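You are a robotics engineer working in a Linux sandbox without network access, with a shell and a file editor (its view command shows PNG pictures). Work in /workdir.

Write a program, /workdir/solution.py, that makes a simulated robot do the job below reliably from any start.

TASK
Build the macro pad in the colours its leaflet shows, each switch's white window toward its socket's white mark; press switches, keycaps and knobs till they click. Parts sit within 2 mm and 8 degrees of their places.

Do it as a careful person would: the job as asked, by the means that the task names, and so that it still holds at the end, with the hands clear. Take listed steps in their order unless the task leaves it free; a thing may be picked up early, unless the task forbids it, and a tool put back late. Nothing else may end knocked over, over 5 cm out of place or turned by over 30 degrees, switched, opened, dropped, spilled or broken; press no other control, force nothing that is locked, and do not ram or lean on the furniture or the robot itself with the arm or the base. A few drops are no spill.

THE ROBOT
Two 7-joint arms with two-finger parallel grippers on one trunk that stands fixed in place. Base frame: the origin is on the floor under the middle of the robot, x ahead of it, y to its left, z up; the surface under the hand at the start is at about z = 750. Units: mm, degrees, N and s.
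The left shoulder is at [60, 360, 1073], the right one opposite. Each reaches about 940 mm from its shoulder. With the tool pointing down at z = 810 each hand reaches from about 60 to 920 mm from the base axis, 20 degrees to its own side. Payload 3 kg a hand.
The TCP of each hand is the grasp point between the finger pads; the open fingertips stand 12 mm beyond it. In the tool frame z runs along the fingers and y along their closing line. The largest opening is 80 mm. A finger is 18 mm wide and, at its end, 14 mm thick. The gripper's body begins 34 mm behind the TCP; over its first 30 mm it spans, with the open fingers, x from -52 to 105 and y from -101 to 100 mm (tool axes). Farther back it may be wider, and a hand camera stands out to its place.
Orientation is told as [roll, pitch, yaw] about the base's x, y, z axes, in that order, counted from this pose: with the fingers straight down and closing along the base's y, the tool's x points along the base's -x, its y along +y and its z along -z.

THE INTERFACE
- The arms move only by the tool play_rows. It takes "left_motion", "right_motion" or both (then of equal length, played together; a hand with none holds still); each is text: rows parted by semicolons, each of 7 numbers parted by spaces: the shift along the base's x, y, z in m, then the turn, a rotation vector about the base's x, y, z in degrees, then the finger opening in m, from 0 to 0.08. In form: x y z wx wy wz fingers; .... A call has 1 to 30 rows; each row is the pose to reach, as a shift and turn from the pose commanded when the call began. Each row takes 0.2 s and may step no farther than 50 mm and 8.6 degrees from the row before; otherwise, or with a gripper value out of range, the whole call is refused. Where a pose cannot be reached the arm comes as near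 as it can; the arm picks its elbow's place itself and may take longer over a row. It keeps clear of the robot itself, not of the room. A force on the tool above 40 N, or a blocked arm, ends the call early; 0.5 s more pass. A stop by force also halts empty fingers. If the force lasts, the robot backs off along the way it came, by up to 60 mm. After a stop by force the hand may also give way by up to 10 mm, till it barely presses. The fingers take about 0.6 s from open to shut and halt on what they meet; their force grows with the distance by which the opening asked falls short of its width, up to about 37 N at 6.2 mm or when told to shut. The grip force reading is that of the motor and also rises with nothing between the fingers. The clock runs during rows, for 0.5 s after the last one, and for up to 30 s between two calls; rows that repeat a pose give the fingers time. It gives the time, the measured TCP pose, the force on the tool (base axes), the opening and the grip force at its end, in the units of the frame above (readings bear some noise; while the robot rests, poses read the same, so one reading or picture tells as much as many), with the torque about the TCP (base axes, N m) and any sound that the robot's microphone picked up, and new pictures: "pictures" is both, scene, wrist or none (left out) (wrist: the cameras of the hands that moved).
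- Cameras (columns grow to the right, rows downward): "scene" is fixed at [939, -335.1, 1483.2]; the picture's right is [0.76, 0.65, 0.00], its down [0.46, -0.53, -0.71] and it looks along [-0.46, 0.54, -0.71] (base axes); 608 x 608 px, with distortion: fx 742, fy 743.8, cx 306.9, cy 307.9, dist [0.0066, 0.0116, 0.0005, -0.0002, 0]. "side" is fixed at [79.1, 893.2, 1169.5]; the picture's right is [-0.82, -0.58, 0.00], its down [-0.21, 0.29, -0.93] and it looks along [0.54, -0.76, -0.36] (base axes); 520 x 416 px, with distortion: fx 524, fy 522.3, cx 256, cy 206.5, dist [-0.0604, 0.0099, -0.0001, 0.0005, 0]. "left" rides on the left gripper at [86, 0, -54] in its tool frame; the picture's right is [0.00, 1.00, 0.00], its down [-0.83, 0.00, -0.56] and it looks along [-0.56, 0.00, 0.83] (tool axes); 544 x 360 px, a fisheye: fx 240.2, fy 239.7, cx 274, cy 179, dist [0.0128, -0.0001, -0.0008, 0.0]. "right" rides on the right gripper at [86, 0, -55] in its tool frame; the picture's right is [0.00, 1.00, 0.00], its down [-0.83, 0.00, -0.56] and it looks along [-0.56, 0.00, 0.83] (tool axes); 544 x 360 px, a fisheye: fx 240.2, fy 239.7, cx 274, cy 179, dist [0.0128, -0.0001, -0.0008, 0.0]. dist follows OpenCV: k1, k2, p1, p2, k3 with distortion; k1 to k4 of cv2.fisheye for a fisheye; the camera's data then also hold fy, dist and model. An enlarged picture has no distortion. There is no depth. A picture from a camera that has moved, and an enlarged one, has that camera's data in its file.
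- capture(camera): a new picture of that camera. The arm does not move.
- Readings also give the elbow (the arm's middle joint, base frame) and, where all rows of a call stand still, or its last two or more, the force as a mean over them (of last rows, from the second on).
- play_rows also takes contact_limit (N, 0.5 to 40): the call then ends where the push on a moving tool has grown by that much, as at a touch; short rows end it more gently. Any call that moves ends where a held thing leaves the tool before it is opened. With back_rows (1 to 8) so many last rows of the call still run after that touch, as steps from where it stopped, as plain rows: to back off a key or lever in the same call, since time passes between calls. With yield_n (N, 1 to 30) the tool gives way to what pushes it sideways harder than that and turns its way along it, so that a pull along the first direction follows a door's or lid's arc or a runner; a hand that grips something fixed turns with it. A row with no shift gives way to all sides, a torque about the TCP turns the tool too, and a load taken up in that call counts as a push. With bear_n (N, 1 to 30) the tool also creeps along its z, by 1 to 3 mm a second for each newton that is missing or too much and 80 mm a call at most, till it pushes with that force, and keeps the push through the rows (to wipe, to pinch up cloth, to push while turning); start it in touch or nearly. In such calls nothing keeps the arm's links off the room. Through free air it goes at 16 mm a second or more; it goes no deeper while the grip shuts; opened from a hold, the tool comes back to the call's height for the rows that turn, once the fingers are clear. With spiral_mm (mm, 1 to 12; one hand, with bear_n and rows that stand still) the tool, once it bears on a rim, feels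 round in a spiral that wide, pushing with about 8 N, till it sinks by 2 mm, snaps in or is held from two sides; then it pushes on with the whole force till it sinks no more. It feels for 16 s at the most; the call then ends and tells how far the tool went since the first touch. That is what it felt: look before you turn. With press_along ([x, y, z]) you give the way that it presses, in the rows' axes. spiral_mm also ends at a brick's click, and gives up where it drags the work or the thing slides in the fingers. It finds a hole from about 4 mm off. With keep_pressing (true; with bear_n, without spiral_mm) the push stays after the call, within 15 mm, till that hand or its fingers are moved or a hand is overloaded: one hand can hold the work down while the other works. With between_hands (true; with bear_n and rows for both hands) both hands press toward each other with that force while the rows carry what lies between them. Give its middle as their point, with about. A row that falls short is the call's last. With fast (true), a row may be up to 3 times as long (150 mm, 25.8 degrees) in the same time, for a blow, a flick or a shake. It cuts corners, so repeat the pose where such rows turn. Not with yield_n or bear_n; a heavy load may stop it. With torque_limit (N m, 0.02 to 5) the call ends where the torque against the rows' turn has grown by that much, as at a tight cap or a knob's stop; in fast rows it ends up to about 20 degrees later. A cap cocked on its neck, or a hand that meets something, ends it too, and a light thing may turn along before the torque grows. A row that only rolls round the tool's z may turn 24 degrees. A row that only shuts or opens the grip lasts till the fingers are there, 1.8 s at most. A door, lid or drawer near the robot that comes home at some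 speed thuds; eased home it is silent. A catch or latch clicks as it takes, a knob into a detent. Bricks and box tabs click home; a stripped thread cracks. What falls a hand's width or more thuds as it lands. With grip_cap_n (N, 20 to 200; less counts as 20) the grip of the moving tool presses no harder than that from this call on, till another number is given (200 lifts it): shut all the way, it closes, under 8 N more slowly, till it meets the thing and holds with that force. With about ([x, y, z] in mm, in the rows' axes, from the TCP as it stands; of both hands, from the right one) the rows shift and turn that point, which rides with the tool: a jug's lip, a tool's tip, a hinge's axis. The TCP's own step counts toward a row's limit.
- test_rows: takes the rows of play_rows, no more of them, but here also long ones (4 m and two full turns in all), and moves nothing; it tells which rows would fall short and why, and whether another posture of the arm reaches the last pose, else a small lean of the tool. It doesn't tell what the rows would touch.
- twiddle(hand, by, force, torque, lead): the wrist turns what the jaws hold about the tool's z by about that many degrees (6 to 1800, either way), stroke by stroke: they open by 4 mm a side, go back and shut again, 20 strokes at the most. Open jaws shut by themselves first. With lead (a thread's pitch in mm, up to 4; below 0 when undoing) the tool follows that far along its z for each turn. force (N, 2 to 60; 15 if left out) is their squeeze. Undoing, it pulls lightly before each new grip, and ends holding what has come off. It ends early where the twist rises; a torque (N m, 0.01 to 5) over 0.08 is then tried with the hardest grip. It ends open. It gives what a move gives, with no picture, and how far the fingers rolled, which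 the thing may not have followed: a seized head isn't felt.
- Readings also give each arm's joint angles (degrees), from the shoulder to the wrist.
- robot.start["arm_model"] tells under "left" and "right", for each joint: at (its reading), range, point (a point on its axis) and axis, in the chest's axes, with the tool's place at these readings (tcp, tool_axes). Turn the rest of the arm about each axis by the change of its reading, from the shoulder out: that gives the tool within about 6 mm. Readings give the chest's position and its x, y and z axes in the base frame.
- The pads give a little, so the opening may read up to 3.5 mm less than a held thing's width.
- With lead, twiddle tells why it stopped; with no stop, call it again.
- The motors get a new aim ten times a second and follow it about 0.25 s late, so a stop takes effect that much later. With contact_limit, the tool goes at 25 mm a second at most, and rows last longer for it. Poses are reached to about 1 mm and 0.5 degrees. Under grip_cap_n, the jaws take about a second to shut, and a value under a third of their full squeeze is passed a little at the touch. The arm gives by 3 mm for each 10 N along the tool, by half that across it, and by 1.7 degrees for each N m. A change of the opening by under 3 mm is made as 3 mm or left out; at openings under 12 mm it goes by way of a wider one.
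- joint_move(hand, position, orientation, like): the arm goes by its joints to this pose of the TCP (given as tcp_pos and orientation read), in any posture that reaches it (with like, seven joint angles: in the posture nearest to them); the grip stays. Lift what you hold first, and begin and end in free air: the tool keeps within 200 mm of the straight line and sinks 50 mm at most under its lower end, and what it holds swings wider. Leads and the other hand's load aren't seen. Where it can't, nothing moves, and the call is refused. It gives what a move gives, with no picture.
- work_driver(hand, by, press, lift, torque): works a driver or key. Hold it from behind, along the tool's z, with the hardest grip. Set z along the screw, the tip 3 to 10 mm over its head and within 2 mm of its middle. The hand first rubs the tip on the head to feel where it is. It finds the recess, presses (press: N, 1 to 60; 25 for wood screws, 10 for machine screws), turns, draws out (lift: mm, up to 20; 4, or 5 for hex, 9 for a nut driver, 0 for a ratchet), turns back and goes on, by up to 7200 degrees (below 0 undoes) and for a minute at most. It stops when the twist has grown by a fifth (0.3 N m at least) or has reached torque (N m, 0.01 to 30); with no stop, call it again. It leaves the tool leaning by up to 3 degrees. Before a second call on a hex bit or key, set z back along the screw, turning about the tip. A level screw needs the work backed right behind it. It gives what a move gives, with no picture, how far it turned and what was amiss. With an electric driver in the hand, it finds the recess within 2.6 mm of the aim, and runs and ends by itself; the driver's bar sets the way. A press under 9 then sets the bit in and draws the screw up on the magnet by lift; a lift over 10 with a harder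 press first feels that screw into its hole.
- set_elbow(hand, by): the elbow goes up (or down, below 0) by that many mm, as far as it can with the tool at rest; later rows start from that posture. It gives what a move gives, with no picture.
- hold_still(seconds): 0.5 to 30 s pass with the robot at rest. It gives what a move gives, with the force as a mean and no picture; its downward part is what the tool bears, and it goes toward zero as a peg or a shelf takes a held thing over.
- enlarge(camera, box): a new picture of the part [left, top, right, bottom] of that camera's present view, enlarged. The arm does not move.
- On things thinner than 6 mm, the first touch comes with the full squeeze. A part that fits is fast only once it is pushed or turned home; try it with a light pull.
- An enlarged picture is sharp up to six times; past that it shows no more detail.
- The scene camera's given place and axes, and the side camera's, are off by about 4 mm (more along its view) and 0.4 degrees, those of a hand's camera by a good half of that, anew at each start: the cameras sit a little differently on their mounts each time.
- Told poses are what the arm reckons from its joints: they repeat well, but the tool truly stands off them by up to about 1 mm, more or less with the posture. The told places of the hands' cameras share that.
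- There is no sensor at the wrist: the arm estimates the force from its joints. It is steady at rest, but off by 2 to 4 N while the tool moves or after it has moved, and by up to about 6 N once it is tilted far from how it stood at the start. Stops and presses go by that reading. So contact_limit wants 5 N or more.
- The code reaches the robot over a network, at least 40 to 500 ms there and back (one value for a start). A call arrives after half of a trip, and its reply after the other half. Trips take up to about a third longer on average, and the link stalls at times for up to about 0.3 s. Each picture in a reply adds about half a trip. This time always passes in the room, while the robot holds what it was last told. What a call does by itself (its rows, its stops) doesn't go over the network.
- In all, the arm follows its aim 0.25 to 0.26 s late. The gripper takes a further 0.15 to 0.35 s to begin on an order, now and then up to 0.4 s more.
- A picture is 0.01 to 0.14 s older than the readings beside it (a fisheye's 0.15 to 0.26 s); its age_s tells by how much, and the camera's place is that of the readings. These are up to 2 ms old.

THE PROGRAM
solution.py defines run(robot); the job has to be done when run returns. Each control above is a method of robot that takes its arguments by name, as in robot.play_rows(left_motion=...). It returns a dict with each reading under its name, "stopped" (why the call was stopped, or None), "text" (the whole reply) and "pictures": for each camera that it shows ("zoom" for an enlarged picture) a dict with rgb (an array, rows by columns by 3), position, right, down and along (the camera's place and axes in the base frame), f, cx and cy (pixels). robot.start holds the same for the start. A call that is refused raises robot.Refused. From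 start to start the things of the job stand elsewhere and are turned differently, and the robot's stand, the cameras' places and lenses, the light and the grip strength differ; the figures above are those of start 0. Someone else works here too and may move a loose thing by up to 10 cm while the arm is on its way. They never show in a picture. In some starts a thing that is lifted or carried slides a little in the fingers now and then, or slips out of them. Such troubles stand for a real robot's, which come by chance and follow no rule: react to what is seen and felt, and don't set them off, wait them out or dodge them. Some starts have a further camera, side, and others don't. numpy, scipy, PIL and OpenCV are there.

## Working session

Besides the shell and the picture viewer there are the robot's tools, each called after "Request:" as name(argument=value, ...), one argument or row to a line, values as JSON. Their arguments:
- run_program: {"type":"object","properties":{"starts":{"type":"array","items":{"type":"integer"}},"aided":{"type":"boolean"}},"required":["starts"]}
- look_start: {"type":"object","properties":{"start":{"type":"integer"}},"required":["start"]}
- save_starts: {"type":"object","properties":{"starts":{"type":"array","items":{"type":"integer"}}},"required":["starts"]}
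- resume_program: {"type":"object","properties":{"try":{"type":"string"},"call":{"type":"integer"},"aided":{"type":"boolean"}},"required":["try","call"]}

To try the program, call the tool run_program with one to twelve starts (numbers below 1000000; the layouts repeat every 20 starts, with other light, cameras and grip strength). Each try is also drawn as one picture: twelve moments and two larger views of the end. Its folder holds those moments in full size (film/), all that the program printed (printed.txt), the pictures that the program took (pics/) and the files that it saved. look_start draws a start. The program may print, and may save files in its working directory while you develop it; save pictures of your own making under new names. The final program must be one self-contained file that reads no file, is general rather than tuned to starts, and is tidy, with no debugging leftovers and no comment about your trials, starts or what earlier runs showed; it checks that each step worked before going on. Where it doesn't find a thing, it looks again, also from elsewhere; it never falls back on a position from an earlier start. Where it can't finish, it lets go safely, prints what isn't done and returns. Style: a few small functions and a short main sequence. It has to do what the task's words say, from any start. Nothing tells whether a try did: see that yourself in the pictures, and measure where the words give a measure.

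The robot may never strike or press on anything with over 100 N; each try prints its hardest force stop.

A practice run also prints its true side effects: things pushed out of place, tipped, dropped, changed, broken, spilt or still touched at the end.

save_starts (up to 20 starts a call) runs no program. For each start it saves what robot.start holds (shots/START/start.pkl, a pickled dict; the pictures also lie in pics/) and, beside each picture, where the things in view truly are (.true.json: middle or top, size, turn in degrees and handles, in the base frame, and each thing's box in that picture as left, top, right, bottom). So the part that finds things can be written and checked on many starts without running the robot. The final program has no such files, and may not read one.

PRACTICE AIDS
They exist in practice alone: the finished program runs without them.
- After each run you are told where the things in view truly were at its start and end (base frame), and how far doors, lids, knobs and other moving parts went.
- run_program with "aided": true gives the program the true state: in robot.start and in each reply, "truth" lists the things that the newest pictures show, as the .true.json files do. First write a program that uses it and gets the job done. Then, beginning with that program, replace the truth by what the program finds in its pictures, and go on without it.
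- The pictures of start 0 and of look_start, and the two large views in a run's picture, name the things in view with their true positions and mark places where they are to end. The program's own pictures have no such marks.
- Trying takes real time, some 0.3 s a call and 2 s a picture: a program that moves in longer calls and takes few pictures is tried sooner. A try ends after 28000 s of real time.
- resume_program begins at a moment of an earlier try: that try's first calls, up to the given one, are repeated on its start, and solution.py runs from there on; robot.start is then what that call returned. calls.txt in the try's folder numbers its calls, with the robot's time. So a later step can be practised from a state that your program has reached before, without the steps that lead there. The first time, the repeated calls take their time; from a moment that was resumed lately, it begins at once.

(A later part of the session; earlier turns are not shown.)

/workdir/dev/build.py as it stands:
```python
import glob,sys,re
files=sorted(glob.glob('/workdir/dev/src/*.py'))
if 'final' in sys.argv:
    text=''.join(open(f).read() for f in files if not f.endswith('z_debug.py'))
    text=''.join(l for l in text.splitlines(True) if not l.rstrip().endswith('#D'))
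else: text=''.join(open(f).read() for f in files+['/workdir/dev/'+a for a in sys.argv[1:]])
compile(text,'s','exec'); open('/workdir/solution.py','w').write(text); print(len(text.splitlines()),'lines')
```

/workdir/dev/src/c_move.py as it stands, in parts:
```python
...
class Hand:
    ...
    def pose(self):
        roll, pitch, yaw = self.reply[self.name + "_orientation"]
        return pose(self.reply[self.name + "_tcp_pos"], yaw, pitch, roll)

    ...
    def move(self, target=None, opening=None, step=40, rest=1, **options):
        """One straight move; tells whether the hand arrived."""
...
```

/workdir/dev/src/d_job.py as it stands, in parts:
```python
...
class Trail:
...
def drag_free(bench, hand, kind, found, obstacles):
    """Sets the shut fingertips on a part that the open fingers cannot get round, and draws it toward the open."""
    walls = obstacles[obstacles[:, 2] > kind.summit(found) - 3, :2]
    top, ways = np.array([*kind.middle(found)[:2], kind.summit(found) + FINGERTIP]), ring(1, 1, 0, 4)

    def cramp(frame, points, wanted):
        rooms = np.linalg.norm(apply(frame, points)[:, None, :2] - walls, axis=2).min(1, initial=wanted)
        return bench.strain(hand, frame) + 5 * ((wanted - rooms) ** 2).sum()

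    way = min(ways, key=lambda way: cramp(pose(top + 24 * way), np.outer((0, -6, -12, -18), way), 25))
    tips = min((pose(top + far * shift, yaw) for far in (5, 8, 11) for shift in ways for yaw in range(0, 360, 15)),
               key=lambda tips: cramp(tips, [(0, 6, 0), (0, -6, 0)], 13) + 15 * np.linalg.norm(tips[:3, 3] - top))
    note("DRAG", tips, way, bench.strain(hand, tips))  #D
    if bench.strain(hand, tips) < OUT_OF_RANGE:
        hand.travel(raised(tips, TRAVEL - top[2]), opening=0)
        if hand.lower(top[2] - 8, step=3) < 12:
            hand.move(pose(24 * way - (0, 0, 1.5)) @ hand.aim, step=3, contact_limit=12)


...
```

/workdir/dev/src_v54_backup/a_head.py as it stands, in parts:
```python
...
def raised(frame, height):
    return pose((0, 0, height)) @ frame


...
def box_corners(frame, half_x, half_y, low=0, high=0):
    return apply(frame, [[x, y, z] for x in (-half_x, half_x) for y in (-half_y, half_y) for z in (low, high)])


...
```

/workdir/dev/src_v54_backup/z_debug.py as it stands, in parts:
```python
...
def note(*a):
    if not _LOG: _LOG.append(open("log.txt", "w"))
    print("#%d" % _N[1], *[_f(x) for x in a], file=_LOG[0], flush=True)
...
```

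View /workdir/dev/m.png

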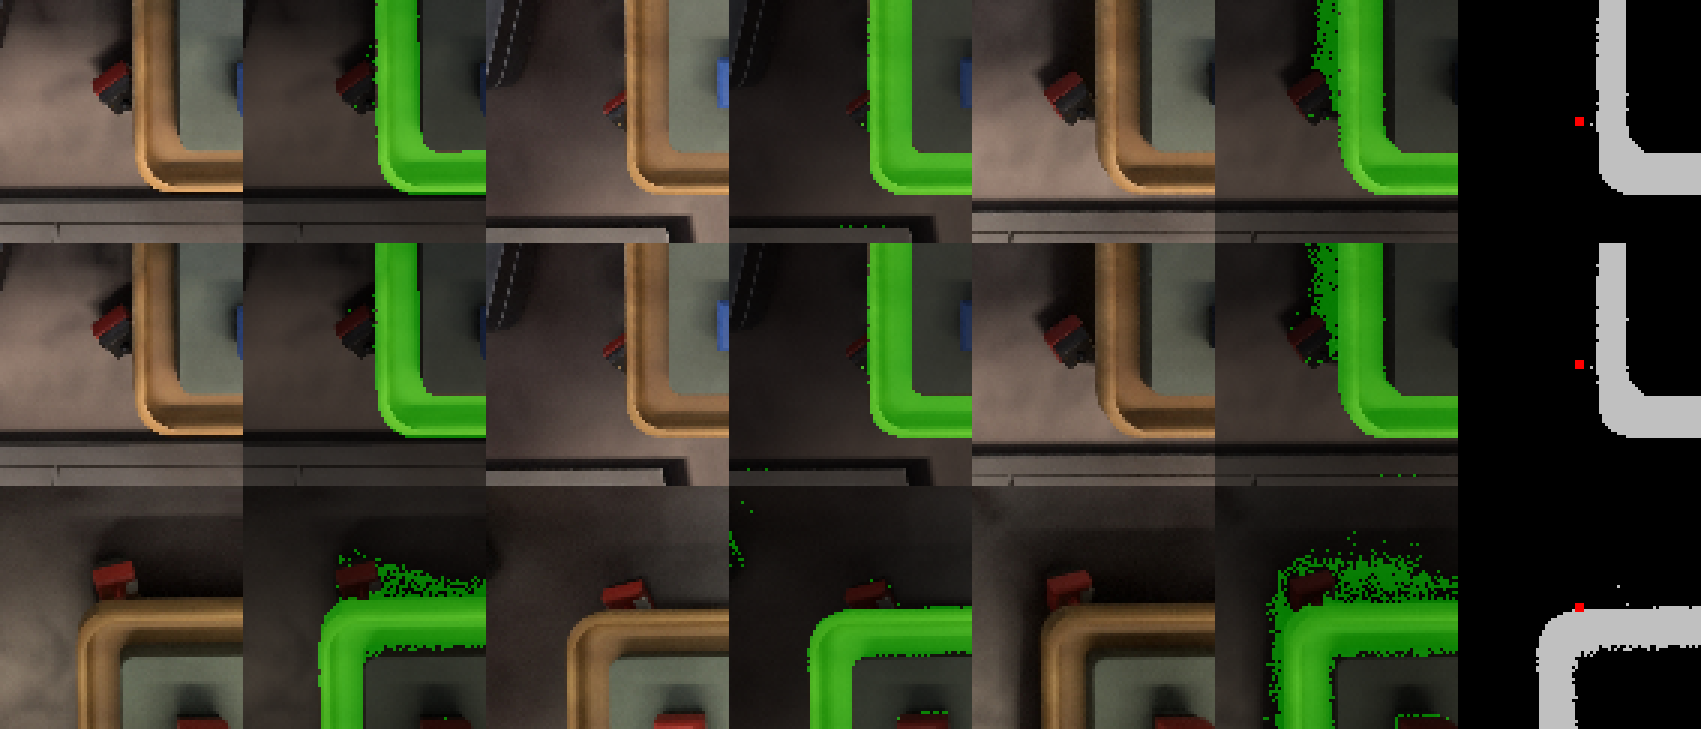

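```bash
cd /workdir/dev && python - <<'E'
p='src/d_job.py'; s=open(p).read()
old=s[s.index("    tips = min((pose(top + far"):s.index('    note("DRAG"')]
new='''    sole = box_corners(pose(), 6, 11)[::2]
    tips = min((pose(top + far * shift, yaw) for far in (5, 8, 11) for shift in ways for yaw in range(0, 360, 15)),
               key=lambda tips: cramp(tips, sole, 7) + 8 * np.linalg.norm(tips[:3, 3] - top))
'''
s=s.replace(old,new)
open(p,'w').write(s)
E
python resume.py 035_start305 38 1
```

```text
1292 lines
resume at call 38 ('switch', 'red', (-60, 18))
```

Request:
resume_program(
  try="035_start305",
  call=38,
  aided=true,
)

```text
start 305: the program ran to its end; ended at 1108 s after 565 calls; force stops 0; side effects: none; picture: runs/037_start305/film.png
truly, at the start (base frame, mm): macro pad case middle [613.0, 219.0, 767.0], turned -104.0 degrees; red key switch middle [671.0, 530.0, 788.0], turned -90.0 degrees; white keycap middle [619.0, 14.0, 779.0], turned -90.0 degrees; red key switch middle [619.0, 480.0, 788.0], turned -90.0 degrees; yellow keycap middle [671.0, -35.0, 779.0], turned -90.0 degrees; red key switch middle [671.0, 430.0, 788.0], turned -90.0 degrees; orange keycap middle [619.0, -84.0, 779.0], turned -90.0 degrees; red key switch middle [619.0, 380.0, 788.0], turned -90.0 degrees; pink keycap middle [671.0, 63.0, 779.0], turned -90.0 degrees; blue key switch middle [619.0, 530.0, 788.0], turned -90.0 degrees; green keycap middle [671.0, -84.0, 779.0], turned -90.0 degrees; blue key switch middle [671.0, 480.0, 788.0], turned -90.0 degrees; teal keycap middle [619.0, 63.0, 779.0], turned -90.0 degrees; blue key switch middle [619.0, 430.0, 788.0], turned -90.0 degrees; purple keycap middle [671.0, 14.0, 779.0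], turned -90.0 degrees; blue key switch middle [671.0, 380.0, 788.0], turned -90.0 degrees
truly, at the end (base frame, mm): macro pad case middle [613.0, 219.0, 767.0], turned -104.0 degrees; red key switch middle [671.0, 530.0, 788.0], turned -88.0 degrees; white keycap middle [619.0, 14.0, 779.0], turned -90.0 degrees; red key switch middle [620.0, 478.0, 788.0], turned -88.0 degrees; yellow keycap middle [671.0, -35.0, 779.0], turned -90.0 degrees; red key switch middle [674.0, 430.0, 788.0], turned -88.0 degrees; orange keycap middle [619.0, -84.0, 779.0], turned -90.0 degrees; red key switch middle [368.0, -47.0, 758.0], turned -55.0 degrees; pink keycap middle [671.0, 63.0, 779.0], turned -90.0 degrees; blue key switch middle [619.0, 528.0, 788.0], turned -88.0 degrees; green keycap middle [671.0, -84.0, 779.0], turned -90.0 degrees; blue key switch middle [672.0, 480.0, 788.0], turned -88.0 degrees; teal keycap middle [619.0, 63.0, 779.0], turned -90.0 degrees; blue key switch middle [622.0, 428.0, 788.0], turned -88.0 degrees; purple keycap middle [671.0, 14.0, 779.0], turned -90.0 degrees; blue key switch middle [675.0, 380.0, 788.0], turned -88.0 degrees
STUCK the red switch could not be fitted
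```

```bash
cd /workdir/dev && python rec.py 037_start305 0 565 200; grep -A4 "DRAG" ../runs/037_start305/log.txt | grep -v "^--" | grep -E "DRAG|contact_limit" | cut -c1-130 | head -36
```

```text
#0 = redsw sn31/14 #12 L62(683,334,756)t146 Tt146 B29.5 B29.5 B29.2 B29.3 DRAG(-0.4,-0.9) 
#39 = redsw sn29 #54 L66(684,335,756)t146 Tt146 B29.1 B28.9 B28.8 B29.0 DRAG(-0.0,-1.0) 
#83 = redsw sn28/21 #98 L66(684,330,755)t145 Tt146 B29.9 B29.9 B30.1 B29.6 DRAG(0.4,-0.9) 
#125 = redsw sn27/26 #140 L72(686,321,757)t90 Tt90 B27.8 B27.7 B27.7 B27.9 DRAG(0.4,-0.9) 
#165 = redsw sn27/26/14/11 #180 L66(686,319,758)t92 Tt90 B26.9 B27.2 B26.9 B26.9 DRAG(0.7,-0.7) 
#205 = redsw sn26/25/17/13 #220 L73(686,319,757)t90 Tt90 B27.4 B27.5 B27.6 B27.4 DRAG(0.7,-0.7) 
#249 = redsw sn26/26/17/16 #264 L69(688,319,757)t90 Tt90 B27.6 B27.9 B27.6 B27.6 DRAG(0.7,-0.7) 
#290 = redsw sn27/25/21/19 #305 L69(687,319,757)t90 Tt90 B28.0 B27.9 B27.9 B28.0 DRAG(0.7,-0.7) 
#329 = redsw sn26/26/25/25 #344 L51(590,377,773)t126 T REFUSEDFFT #350 L73(688,320,756)t90 Tt90 B28.3 B28.1 B28.1 B28.2 DRAG(0.7,-0.7) 
#377 = redsw sn26/24/23/21 #392 L73(688,319,758)t90 Tt90 B27.0 B27.2 B26.9 B27.0 DRAG(0.7,-0.7) 
#416 = redsw sn25/24/24/24 #431 L71(689,319,756)t90 Tt90 B28.0 B28.2 B27.9 B28.2 DRAG(0.7,-0.7) 
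#454 = redsw sn27/25/24/24 #469 L60(690,317,757)t89 Tt90 B27.7 B27.6 B27.7 B28.1 DRAG(0.9,-0.4) 
#498 = redsw sn26/25/24/24 #513 L64(712,309,756)t91 Tt90 B4.2 TURN p0>52 
#529 = redsw sn37/26/26/24 #544 L75(377,-49,757)t89 Tt90 TURN p0>52
#35 DRAG [683.83 323.81 775.34|r0.0 p0.0 y0.0] [-0.38 -0.92  0.  ] 4.83
#38    . l t130 [684.90 324.70 778.70|r-0.4 p-0.1 y0.1] err [ 1.07  0.89 10.96] gap 0.00 F [-0.4, 0.9, 0.8] {'contact_limit': 7} [
#39    . l t132 [674.50 302.40 777.10|r-0.4 p-0.1 y0.1] err [-1.22 -0.13 -0.1 ] gap 0.00 F [0.6, 0.8, -1.0] {'contact_limit': 12} 
#79 DRAG [684.30 324.47 775.75|r0.0 p0.0 y0.0] [-0. -1.  0.] 4.83
#82    . l t207 [684.60 324.00 778.80|r0.0 p0.2 y0.1] err [ 0.3  -0.47 10.85] gap 0.00 F [-0.5, -0.1, 0.6] {'contact_limit': 7} ['
#83    . l t209 [684.40 300.80 777.20|r0.0 p0.2 y0.1] err [-0.2  0.8 -0.1] gap 0.00 F [0.3, 0.1, -0.3] {'contact_limit': 12} 
#121 DRAG [681.23 323.13 775.02|r0.0 p0.0 y0.0] [ 0.38 -0.92  0.  ] 4.84
#124    . l t283 [681.90 322.80 778.80|r-0.3 p0.1 y-0.3] err [ 0.67 -0.33 11.68] gap 0.00 F [-0.8, -0.1, 1.0] {'contact_limit': 7}
#125    . l t286 [690.40 300.60 778.70|r-0.1 p0.2 y0.2] err [-0.68 -0.03  1.4 ] gap 0.00 F [-0.4, 0.6, 4.8] {'contact_limit': 12} 
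#161 DRAG [691.09 319.92 777.13|r0.0 p0.0 y-30.0] [ 0.38 -0.92  0.  ] 1.86
#164    . l t358 [690.70 319.60 777.60|r0.1 p0.0 y-29.8] err [-0.39 -0.32  8.57] gap 0.00 F [-0.8, 0.1, 0.9] {'contact_limit': 7} 
#165    . l t360 [700.60 297.50 779.50|r0.3 p-0.2 y-29.9] err [0.72 0.07 3.4 ] gap 0.00 F [1.2, 0.6, 4.9] {'contact_limit': 12} 
#201 DRAG [691.06 319.63 778.04|r0.0 p0.0 y-30.0] [ 0.71 -0.71  0.  ] 1.87
#204    . l t433 [691.30 319.40 777.70|r-0.1 p-0.3 y-30.0] err [ 0.24 -0.23  7.26] gap 0.00 F [-0.6, -0.4, -0.1] {'contact_limit':
#205    . l t435 [707.90 302.10 776.20|r0.2 p-0.4 y-29.9] err [-0.37 -0.33  0.  ] gap 0.00 F [-1.3, 0.1, 0.7] {'contact_limit': 12
#245 DRAG [691.84 319.79 777.39|r0.0 p0.0 y-30.0] [ 0.71 -0.71  0.  ] 1.86
#248    . l t511 [692.30 319.90 777.70|r0.0 p0.0 y-29.9] err [0.46 0.11 8.51] gap 0.00 F [-2.8, 0.6, 3.1] {'contact_limit': 7} ['s
#249    . l t513 [709.20 303.10 778.00|r0.2 p-0.1 y-29.9] err [-0.07  0.17  1.8 ] gap 0.00 F [-0.1, 0.6, 3.6] {'contact_limit': 12
#286 DRAG [692.81 321.79 777.21|r0.0 p0.0 y-30.0] [ 0.71 -0.71  0.  ] 1.85
#289    . l t586 [692.80 320.40 777.70|r-0.1 p0.2 y-29.7] err [-0.01 -1.39  8.19] gap 0.00 F [-0.7, 0.0, 0.5] {'contact_limit': 7}
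#290    . l t589 [710.40 303.70 778.00|r0.1 p0.0 y-29.6] err [0.63 0.27 1.8 ] gap 0.00 F [0.3, -0.2, 3.6] {'contact_limit': 12} 
#325 DRAG [692.97 319.92 777.05|r0.0 p0.0 y-30.0] [ 0.71 -0.71  0.  ] 1.86
#328    . l t660 [693.00 320.30 777.70|r0.1 p0.3 y-30.2] err [0.03 0.38 8.45] gap 0.00 F [0.2, 0.5, 1.0] {'contact_limit': 7} ['st
#329    . l t662 [710.50 302.30 777.90|r0.4 p0.2 y-30.1] err [ 0.53 -1.03  1.7 ] gap 0.00 F [-0.3, 0.2, 2.5] {'contact_limit': 12}
#373 DRAG [693.26 320.40 776.76|r0.0 p0.0 y-30.0] [ 0.71 -0.71  0.  ] 1.86
#376    . l t751 [693.10 320.70 777.80|r0.1 p-0.4 y-29.9] err [-0.16  0.3   9.24] gap 0.00 F [-0.6, 0.0, 1.8] {'contact_limit': 7}
#377    . l t754 [709.90 301.60 777.40|r0.1 p-0.5 y-29.9] err [-0.17 -2.13  1.1 ] gap 0.00 F [-0.2, -0.6, 4.3] {'contact_limit': 1
#412 DRAG [692.98 320.96 777.94|r0.0 p0.0 y-30.0] [ 0.71 -0.71  0.  ] 1.85
#415    . l t824 [693.20 320.90 777.60|r-0.1 p-0.3 y-30.0] err [ 0.22 -0.06  7.06] gap 0.00 F [-0.4, -0.8, 0.9] {'contact_limit': 
#416    . l t826 [711.20 302.50 777.80|r0.0 p-0.4 y-30.0] err [ 1.03 -1.43  1.7 ] gap 0.00 F [-1.1, -0.8, 3.3] {'contact_limit': 1
#450 DRAG [684.60 319.58 776.69|r0.0 p0.0 y-30.0] [ 0.71 -0.71  0.  ] 1.87
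#453    . l t896 [685.20 320.00 777.70|r0.1 p0.4 y-29.8] err [0.6  0.42 8.61] gap 0.00 F [-1.0, 0.0, 0.6] {'contact_limit': 7} ['s
#454    . l t899 [702.10 301.80 779.00|r0.1 p0.3 y-29.9] err [-0.07 -1.23  2.8 ] gap 0.00 F [-1.8, -0.2, 6.0] {'contact_limit': 12
#494 DRAG [685.91 319.72 777.13|r0.0 p0.0 y-30.0] [ 0.92 -0.38  0.  ] 1.87
#497    . l t975 [686.10 319.40 777.60|r0.1 p0.0 y-30.0] err [ 0.19 -0.32  8.07] gap 0.00 F [-0.4, -1.0, 1.6] {'contact_limit': 7}
#498    . l t978 [708.20 310.90 777.90|r0.1 p0.0 y-30.0] err [-0.07  0.68  1.8 ] gap 0.00 F [-1.9, 1.0, 5.9] {'contact_limit': 12}
```

```bash
cd /workdir/dev && python - <<'E'
p='src/d_job.py'; s=open(p).read()
s=s.replace('''            hand.move(pose(24 * way - (0, 0, 1.5)) @ hand.aim, step=3, contact_limit=12)
''','''            hand.move(raised(hand.aim, -3), step=1.5)
            hand.move(pose(24 * way) @ hand.aim, step=3, contact_limit=16)
''')
s=s.replace('''    way = min(ways, key=lambda way: cramp(pose(top + 24 * way), np.outer((0, -6, -12, -18), way), 25))
''','''    way = min(ways[ways[:, 0] < 0.5], key=lambda way: cramp(pose(top + 24 * way), np.outer((0, -6, -12, -18), way), 25))
''')
open(p,'w').write(s)
E
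python resume.py 035_start305 38 1
```

```text
1293 lines
resume at call 38 ('switch', 'red', (-60, 18))
```

Request:
resume_program(
  try="035_start305",
  call=38,
  aided=true,
)

```text
start 305: the program ran to its end; ended at 566 s after 275 calls; force stops 0; side effects: none; picture: runs/038_start305/film.png
truly, at the start (base frame, mm): macro pad case middle [613.0, 219.0, 767.0], turned -104.0 degrees; red key switch middle [671.0, 530.0, 788.0], turned -90.0 degrees; white keycap middle [619.0, 14.0, 779.0], turned -90.0 degrees; red key switch middle [619.0, 480.0, 788.0], turned -90.0 degrees; yellow keycap middle [671.0, -35.0, 779.0], turned -90.0 degrees; red key switch middle [671.0, 430.0, 788.0], turned -90.0 degrees; orange keycap middle [619.0, -84.0, 779.0], turned -90.0 degrees; red key switch middle [619.0, 380.0, 788.0], turned -90.0 degrees; pink keycap middle [671.0, 63.0, 779.0], turned -90.0 degrees; blue key switch middle [619.0, 530.0, 788.0], turned -90.0 degrees; green keycap middle [671.0, -84.0, 779.0], turned -90.0 degrees; blue key switch middle [671.0, 480.0, 788.0], turned -90.0 degrees; teal keycap middle [619.0, 63.0, 779.0], turned -90.0 degrees; blue key switch middle [619.0, 430.0, 788.0], turned -90.0 degrees; purple keycap middle [671.0, 14.0, 779.0], turned -90.0 degrees; blue key switch middle [671.0, 380.0, 788.0], turned -90.0 degrees
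truly, at the end (base frame, mm): macro pad case middle [612.0, 219.0, 767.0], turned -104.0 degrees; red key switch middle [671.0, 530.0, 788.0], turned -90.0 degrees; white keycap middle [619.0, 14.0, 779.0], turned -90.0 degrees; red key switch middle [619.0, 480.0, 788.0], turned -90.0 degrees; yellow keycap middle [671.0, -35.0, 779.0], turned -90.0 degrees; red key switch middle [671.0, 430.0, 788.0], turned -90.0 degrees; orange keycap middle [619.0, -84.0, 779.0], turned -90.0 degrees; red key switch middle [644.0, 273.0, 774.0], turned -104.0 degrees; pink keycap middle [671.0, 63.0, 779.0], turned -90.0 degrees; blue key switch middle [619.0, 530.0, 788.0], turned -90.0 degrees; green keycap middle [671.0, -84.0, 779.0], turned -90.0 degrees; blue key switch middle [671.0, 480.0, 788.0], turned -90.0 degrees; teal keycap middle [619.0, 63.0, 779.0], turned -90.0 degrees; blue key switch middle [619.0, 430.0, 788.0], turned -90.0 degrees; purple keycap middle [671.0, 14.0, 779.0], turned -90.0 degrees; blue key switch middle [671.0, 380.0, 788.0], turned -90.0 degrees
done red switch
```

```bash
cd /workdir/dev && python rec.py 038_start305 0 565 200; grep -A5 "DRAG" ../runs/038_start305/log.txt | grep -v "^--" | cut -c1-130 | head -36; for s in 300 303 305 308 310 313; do echo S$s; python rec.py 035_start$s 0 1500 170 | grep -E "DRAG|stopped|MISSED|M[0-9]" | grep -v "(68[34],33" ; done
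```

```text
#0 = redsw sn31/14 #12 L63(683,334,755)t145 Tt146 B29.4 B29.5 B29.2 B29.6 DRAG(-0.4,-0.9) 
#40 = redsw sn28/25 #55 L63(683,329,756)t147 Tt146 B29.4 B29.4 B29.6 B29.5 DRAG(0.4,-0.9) 
#85 = redsw sn28/25 #100 L70(682,321,756)t90 Tt90 B28.1 B28.0 B28.0 B28.1 DRAG(0.4,-0.9) 
#125 = redsw sn35/30 #140 L63(679,301,755)t89 Tt90 B20.8 TURN p0>52 
#158 = redsw sn47 #173 L67(361,-38,757)t90 Tt90 !#178 left hand out of reach, appr B28.6 !#185 left hand out of reach, appr B31.3 TURN p0>52 
#201 = redsw sn60/12/11 #216 L78(365,-44,760)t35 Tt38 TURN p-8>27 
#229 = redsw sn51 #244 L77(367,-47,760)t0 Tt0 f85 t4.9 t2.2 CLICK
#35 DRAG [683.82 323.84 775.21|r0.0 p0.0 y0.0] [-0.38 -0.92  0.  ] 4.83
#36    . l t124 [686.50 336.10 823.80|r0.0 p0.0 y21.0] err [-0.4 -0.7 -0.2] gap 24.90 F [0.0, 0.0, 0.2]  
#37    . l t126 [683.20 323.80 824.00|r-0.2 p0.4 y0.0] err [-0.62 -0.04  0.  ] gap 0.00 F [-1.6, 0.5, 0.4]  
#38    . l t130 [684.60 324.70 778.70|r-0.1 p0.3 y0.1] err [ 0.78  0.86 11.49] gap 0.00 F [-1.0, 2.1, 0.9] {'contact_limit': 7} ['
#39    . l t131 [684.10 325.00 778.80|r0.2 p0.0 y0.2] err [-0.5  0.3  3.1] gap 0.00 F [-1.6, 3.9, 7.5]  
#40    . l t134 [674.90 301.30 775.10|r-0.1 p0.2 y0.1] err [-0.02 -1.53 -3.7 ] gap 0.00 F [-0.4, 1.4, -0.2] {'contact_limit': 16} 
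#80 DRAG [686.17 322.07 775.19|r0.0 p0.0 y-30.0] [ 0.38 -0.92  0.  ] 1.85
#81    . l t204 [683.20 328.70 823.60|r0.0 p-0.1 y-34.1] err [-0.1 -0.2 -0.4] gap 24.90 F [-0.4, 0.6, -0.5]  
#82    . l t205 [686.20 322.30 823.70|r-0.0 p-0.1 y-30.2] err [ 0.03  0.23 -0.3 ] gap 0.00 F [-0.8, -0.3, -0.2]  
#83    . l t209 [686.20 321.70 778.90|r-0.0 p-0.1 y-30.2] err [ 0.03 -0.37 11.41] gap 0.00 F [0.4, -0.5, 0.2] {'contact_limit': 7}
#84    . l t211 [686.30 321.70 778.80|r0.1 p-0.2 y-30.2] err [0.1 0.  2.9] gap 0.00 F [-1.3, -1.7, 5.4]  
#85    . l t213 [695.30 299.90 775.40|r-0.0 p-0.1 y-30.2] err [-0.18  0.37 -3.4 ] gap 0.00 F [-1.3, -0.5, 0.3] {'contact_limit': 1
#120 DRAG [687.09 320.02 776.85|r0.0 p0.0 y-30.0] [ 0.38 -0.92  0.  ] 1.86
#121    . l t278 [682.20 322.10 823.70|r0.1 p-0.3 y-17.4] err [-0.3 -0.3 -0.3] gap 23.00 F [-0.2, 0.2, -0.5]  
#122    . l t279 [687.10 319.70 823.70|r-0.1 p0.0 y-29.9] err [ 0.01 -0.32 -0.3 ] gap 0.00 F [-0.9, 0.5, -0.2]  
#123    . l t283 [687.70 319.30 777.70|r-0.1 p0.0 y-29.9] err [ 0.61 -0.72  8.55] gap 0.00 F [0.0, 0.7, 0.2] {'contact_limit': 7} 
#124    . l t285 [687.70 319.60 777.60|r-0.1 p-0.1 y-29.9] err [0.  0.3 2.9] gap 0.00 F [-1.9, 0.3, 6.4]  
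#125    . l t287 [698.30 297.30 778.80|r0.1 p-0.3 y-30.0] err [ 1.42 -0.13  1.2 ] gap 0.00 F [1.7, 0.5, 6.9] {'contact_limit': 16}
S300
S303
S305
#867 = bluesw st4 r83 f81 t4.5 t1.6 !#895 stopped in row 1 (left hand) CLICK 
S308
S310
#453 = bluesw sn50/40 #465 L77(501,216,758)t90 Tt90 M0.0 
S313
```

```bash
cd /workdir/dev && python build.py final && awk 'length>120' ../solution.py; python -m pyflakes ../solution.py 2>&1 | head; grep -n "note(\|show(\|#D\|open(\|pickle" ../solution.py; cp ../solution.py solution_v55_final.py; cp -r src src_v55_backup; sed -n '/^def drag_free/,/^def pick/p' ../solution.py
```

```text
1145 lines
python3.13: No module named pyflakes
796:    def in_the_open(self, point):
979:    if not trail.in_the_open(middle):
984:    for grasp in lying_grasps(bench, hand, kind, found, obstacles, trail.in_the_open(middle))[:4]:
def drag_free(bench, hand, kind, found, obstacles):
    """Sets the shut fingertips on a part that the open fingers cannot get round, and draws it toward the open."""
    walls = obstacles[obstacles[:, 2] > kind.summit(found) - 3, :2]
    top, ways = np.array([*kind.middle(found)[:2], kind.summit(found) + FINGERTIP]), ring(1, 1, 0, 4)

    def cramp(frame, points, wanted):
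        rooms = np.linalg.norm(apply(frame, points)[:, None, :2] - walls, axis=2).min(1, initial=wanted)
        return bench.strain(hand, frame) + 5 * ((wanted - rooms) ** 2).sum()

    way = min(ways[ways[:, 0] < 0.5], key=lambda way: cramp(pose(top + 24 * way), np.outer((0, -6, -12, -18), way), 25))
    sole = box_corners(pose(), 6, 11)[::2]
    tips = min((pose(top + far * shift, yaw) for far in (5, 8, 11) for shift in ways for yaw in range(0, 360, 15)),
               key=lambda tips: cramp(tips, sole, 7) + 8 * np.linalg.norm(tips[:3, 3] - top))
    if bench.strain(hand, tips) < OUT_OF_RANGE:
        hand.travel(raised(tips, TRAVEL - top[2]), opening=0)
        if hand.lower(top[2] - 8, step=3) < 12:
            hand.move(raised(hand.aim, -3), step=1.5)
            hand.move(pose(24 * way) @ hand.aim, step=3, contact_limit=16)


def stand_aside(hand, kind, found, trail):
    """Draws the part just gripped out to where the fingers came down, and sets it on the free spot, more upright."""
    held, outward = between(hand.pose, found), hand.pose[:2, 3] - kind.middle(found)[:2]
    for shift in ((*outward, 1), (0, 0, 30)):
        hand.move(pose(shift) @ hand.aim, step=4, contact_limit=10)
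    hand.set_down(pose(trail.free_spot + (0, 0, 15), -55 * hand.side, righting(held)))
    trail.up = (hand.pose @ held)[:3, 2]


def turn_up(bench, hand, kind, found, views, trail):
    """Moves a fallen or hemmed-in part to a free spot and turns it toward upright, or at least drags it free."""
    middle = kind.middle(found)
    if not trail.in_the_open(middle):
        front = survey(hand, FRONT_SPOT)
        trail.surveys.setdefault("front", front)
        trail.free_spot = free_spot_in(front)
    obstacles = relief(views, bench.pad, middle)
    for grasp in lying_grasps(bench, hand, kind, found, obstacles, trail.in_the_open(middle))[:4]:
        width, height = span(kind, between(grasp, found)), TRAVEL - grasp[2, 3]
        hand.travel(raised(grasp, height), width + 6)
        short = hand.straddle(grasp, width + 6, height)
        if short < 2 or hand.pose[2, 3] - FINGERTIP < kind.summit(found) - 2.5:
            hand.move(raised(hand.aim, min(short, 1)), rest=0)
            if hand.grip(width, 0.4 * width, force=20):
                stand_aside(hand, kind, found, trail)
            elif short >= 2:
                break
            return
    drag_free(bench, hand, kind, found, obstacles)


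def pick(bench, part, trail):
```

```bash
cd /workdir/dev && sed -i 's/in_the_open/near_free_spot/g' src/d_job.py && python build.py final && awk 'length>120' ../solution.py; grep -n "note(\|show(\|#D\|open(\|pickle" ../solution.py; cp ../solution.py solution_v55_final.py; cp src/* src_v55_backup/; md5sum ../solution.py
```

```text
1145 lines
40a8a9efb13383e692e14b63037b59d6  ../solution.py
```

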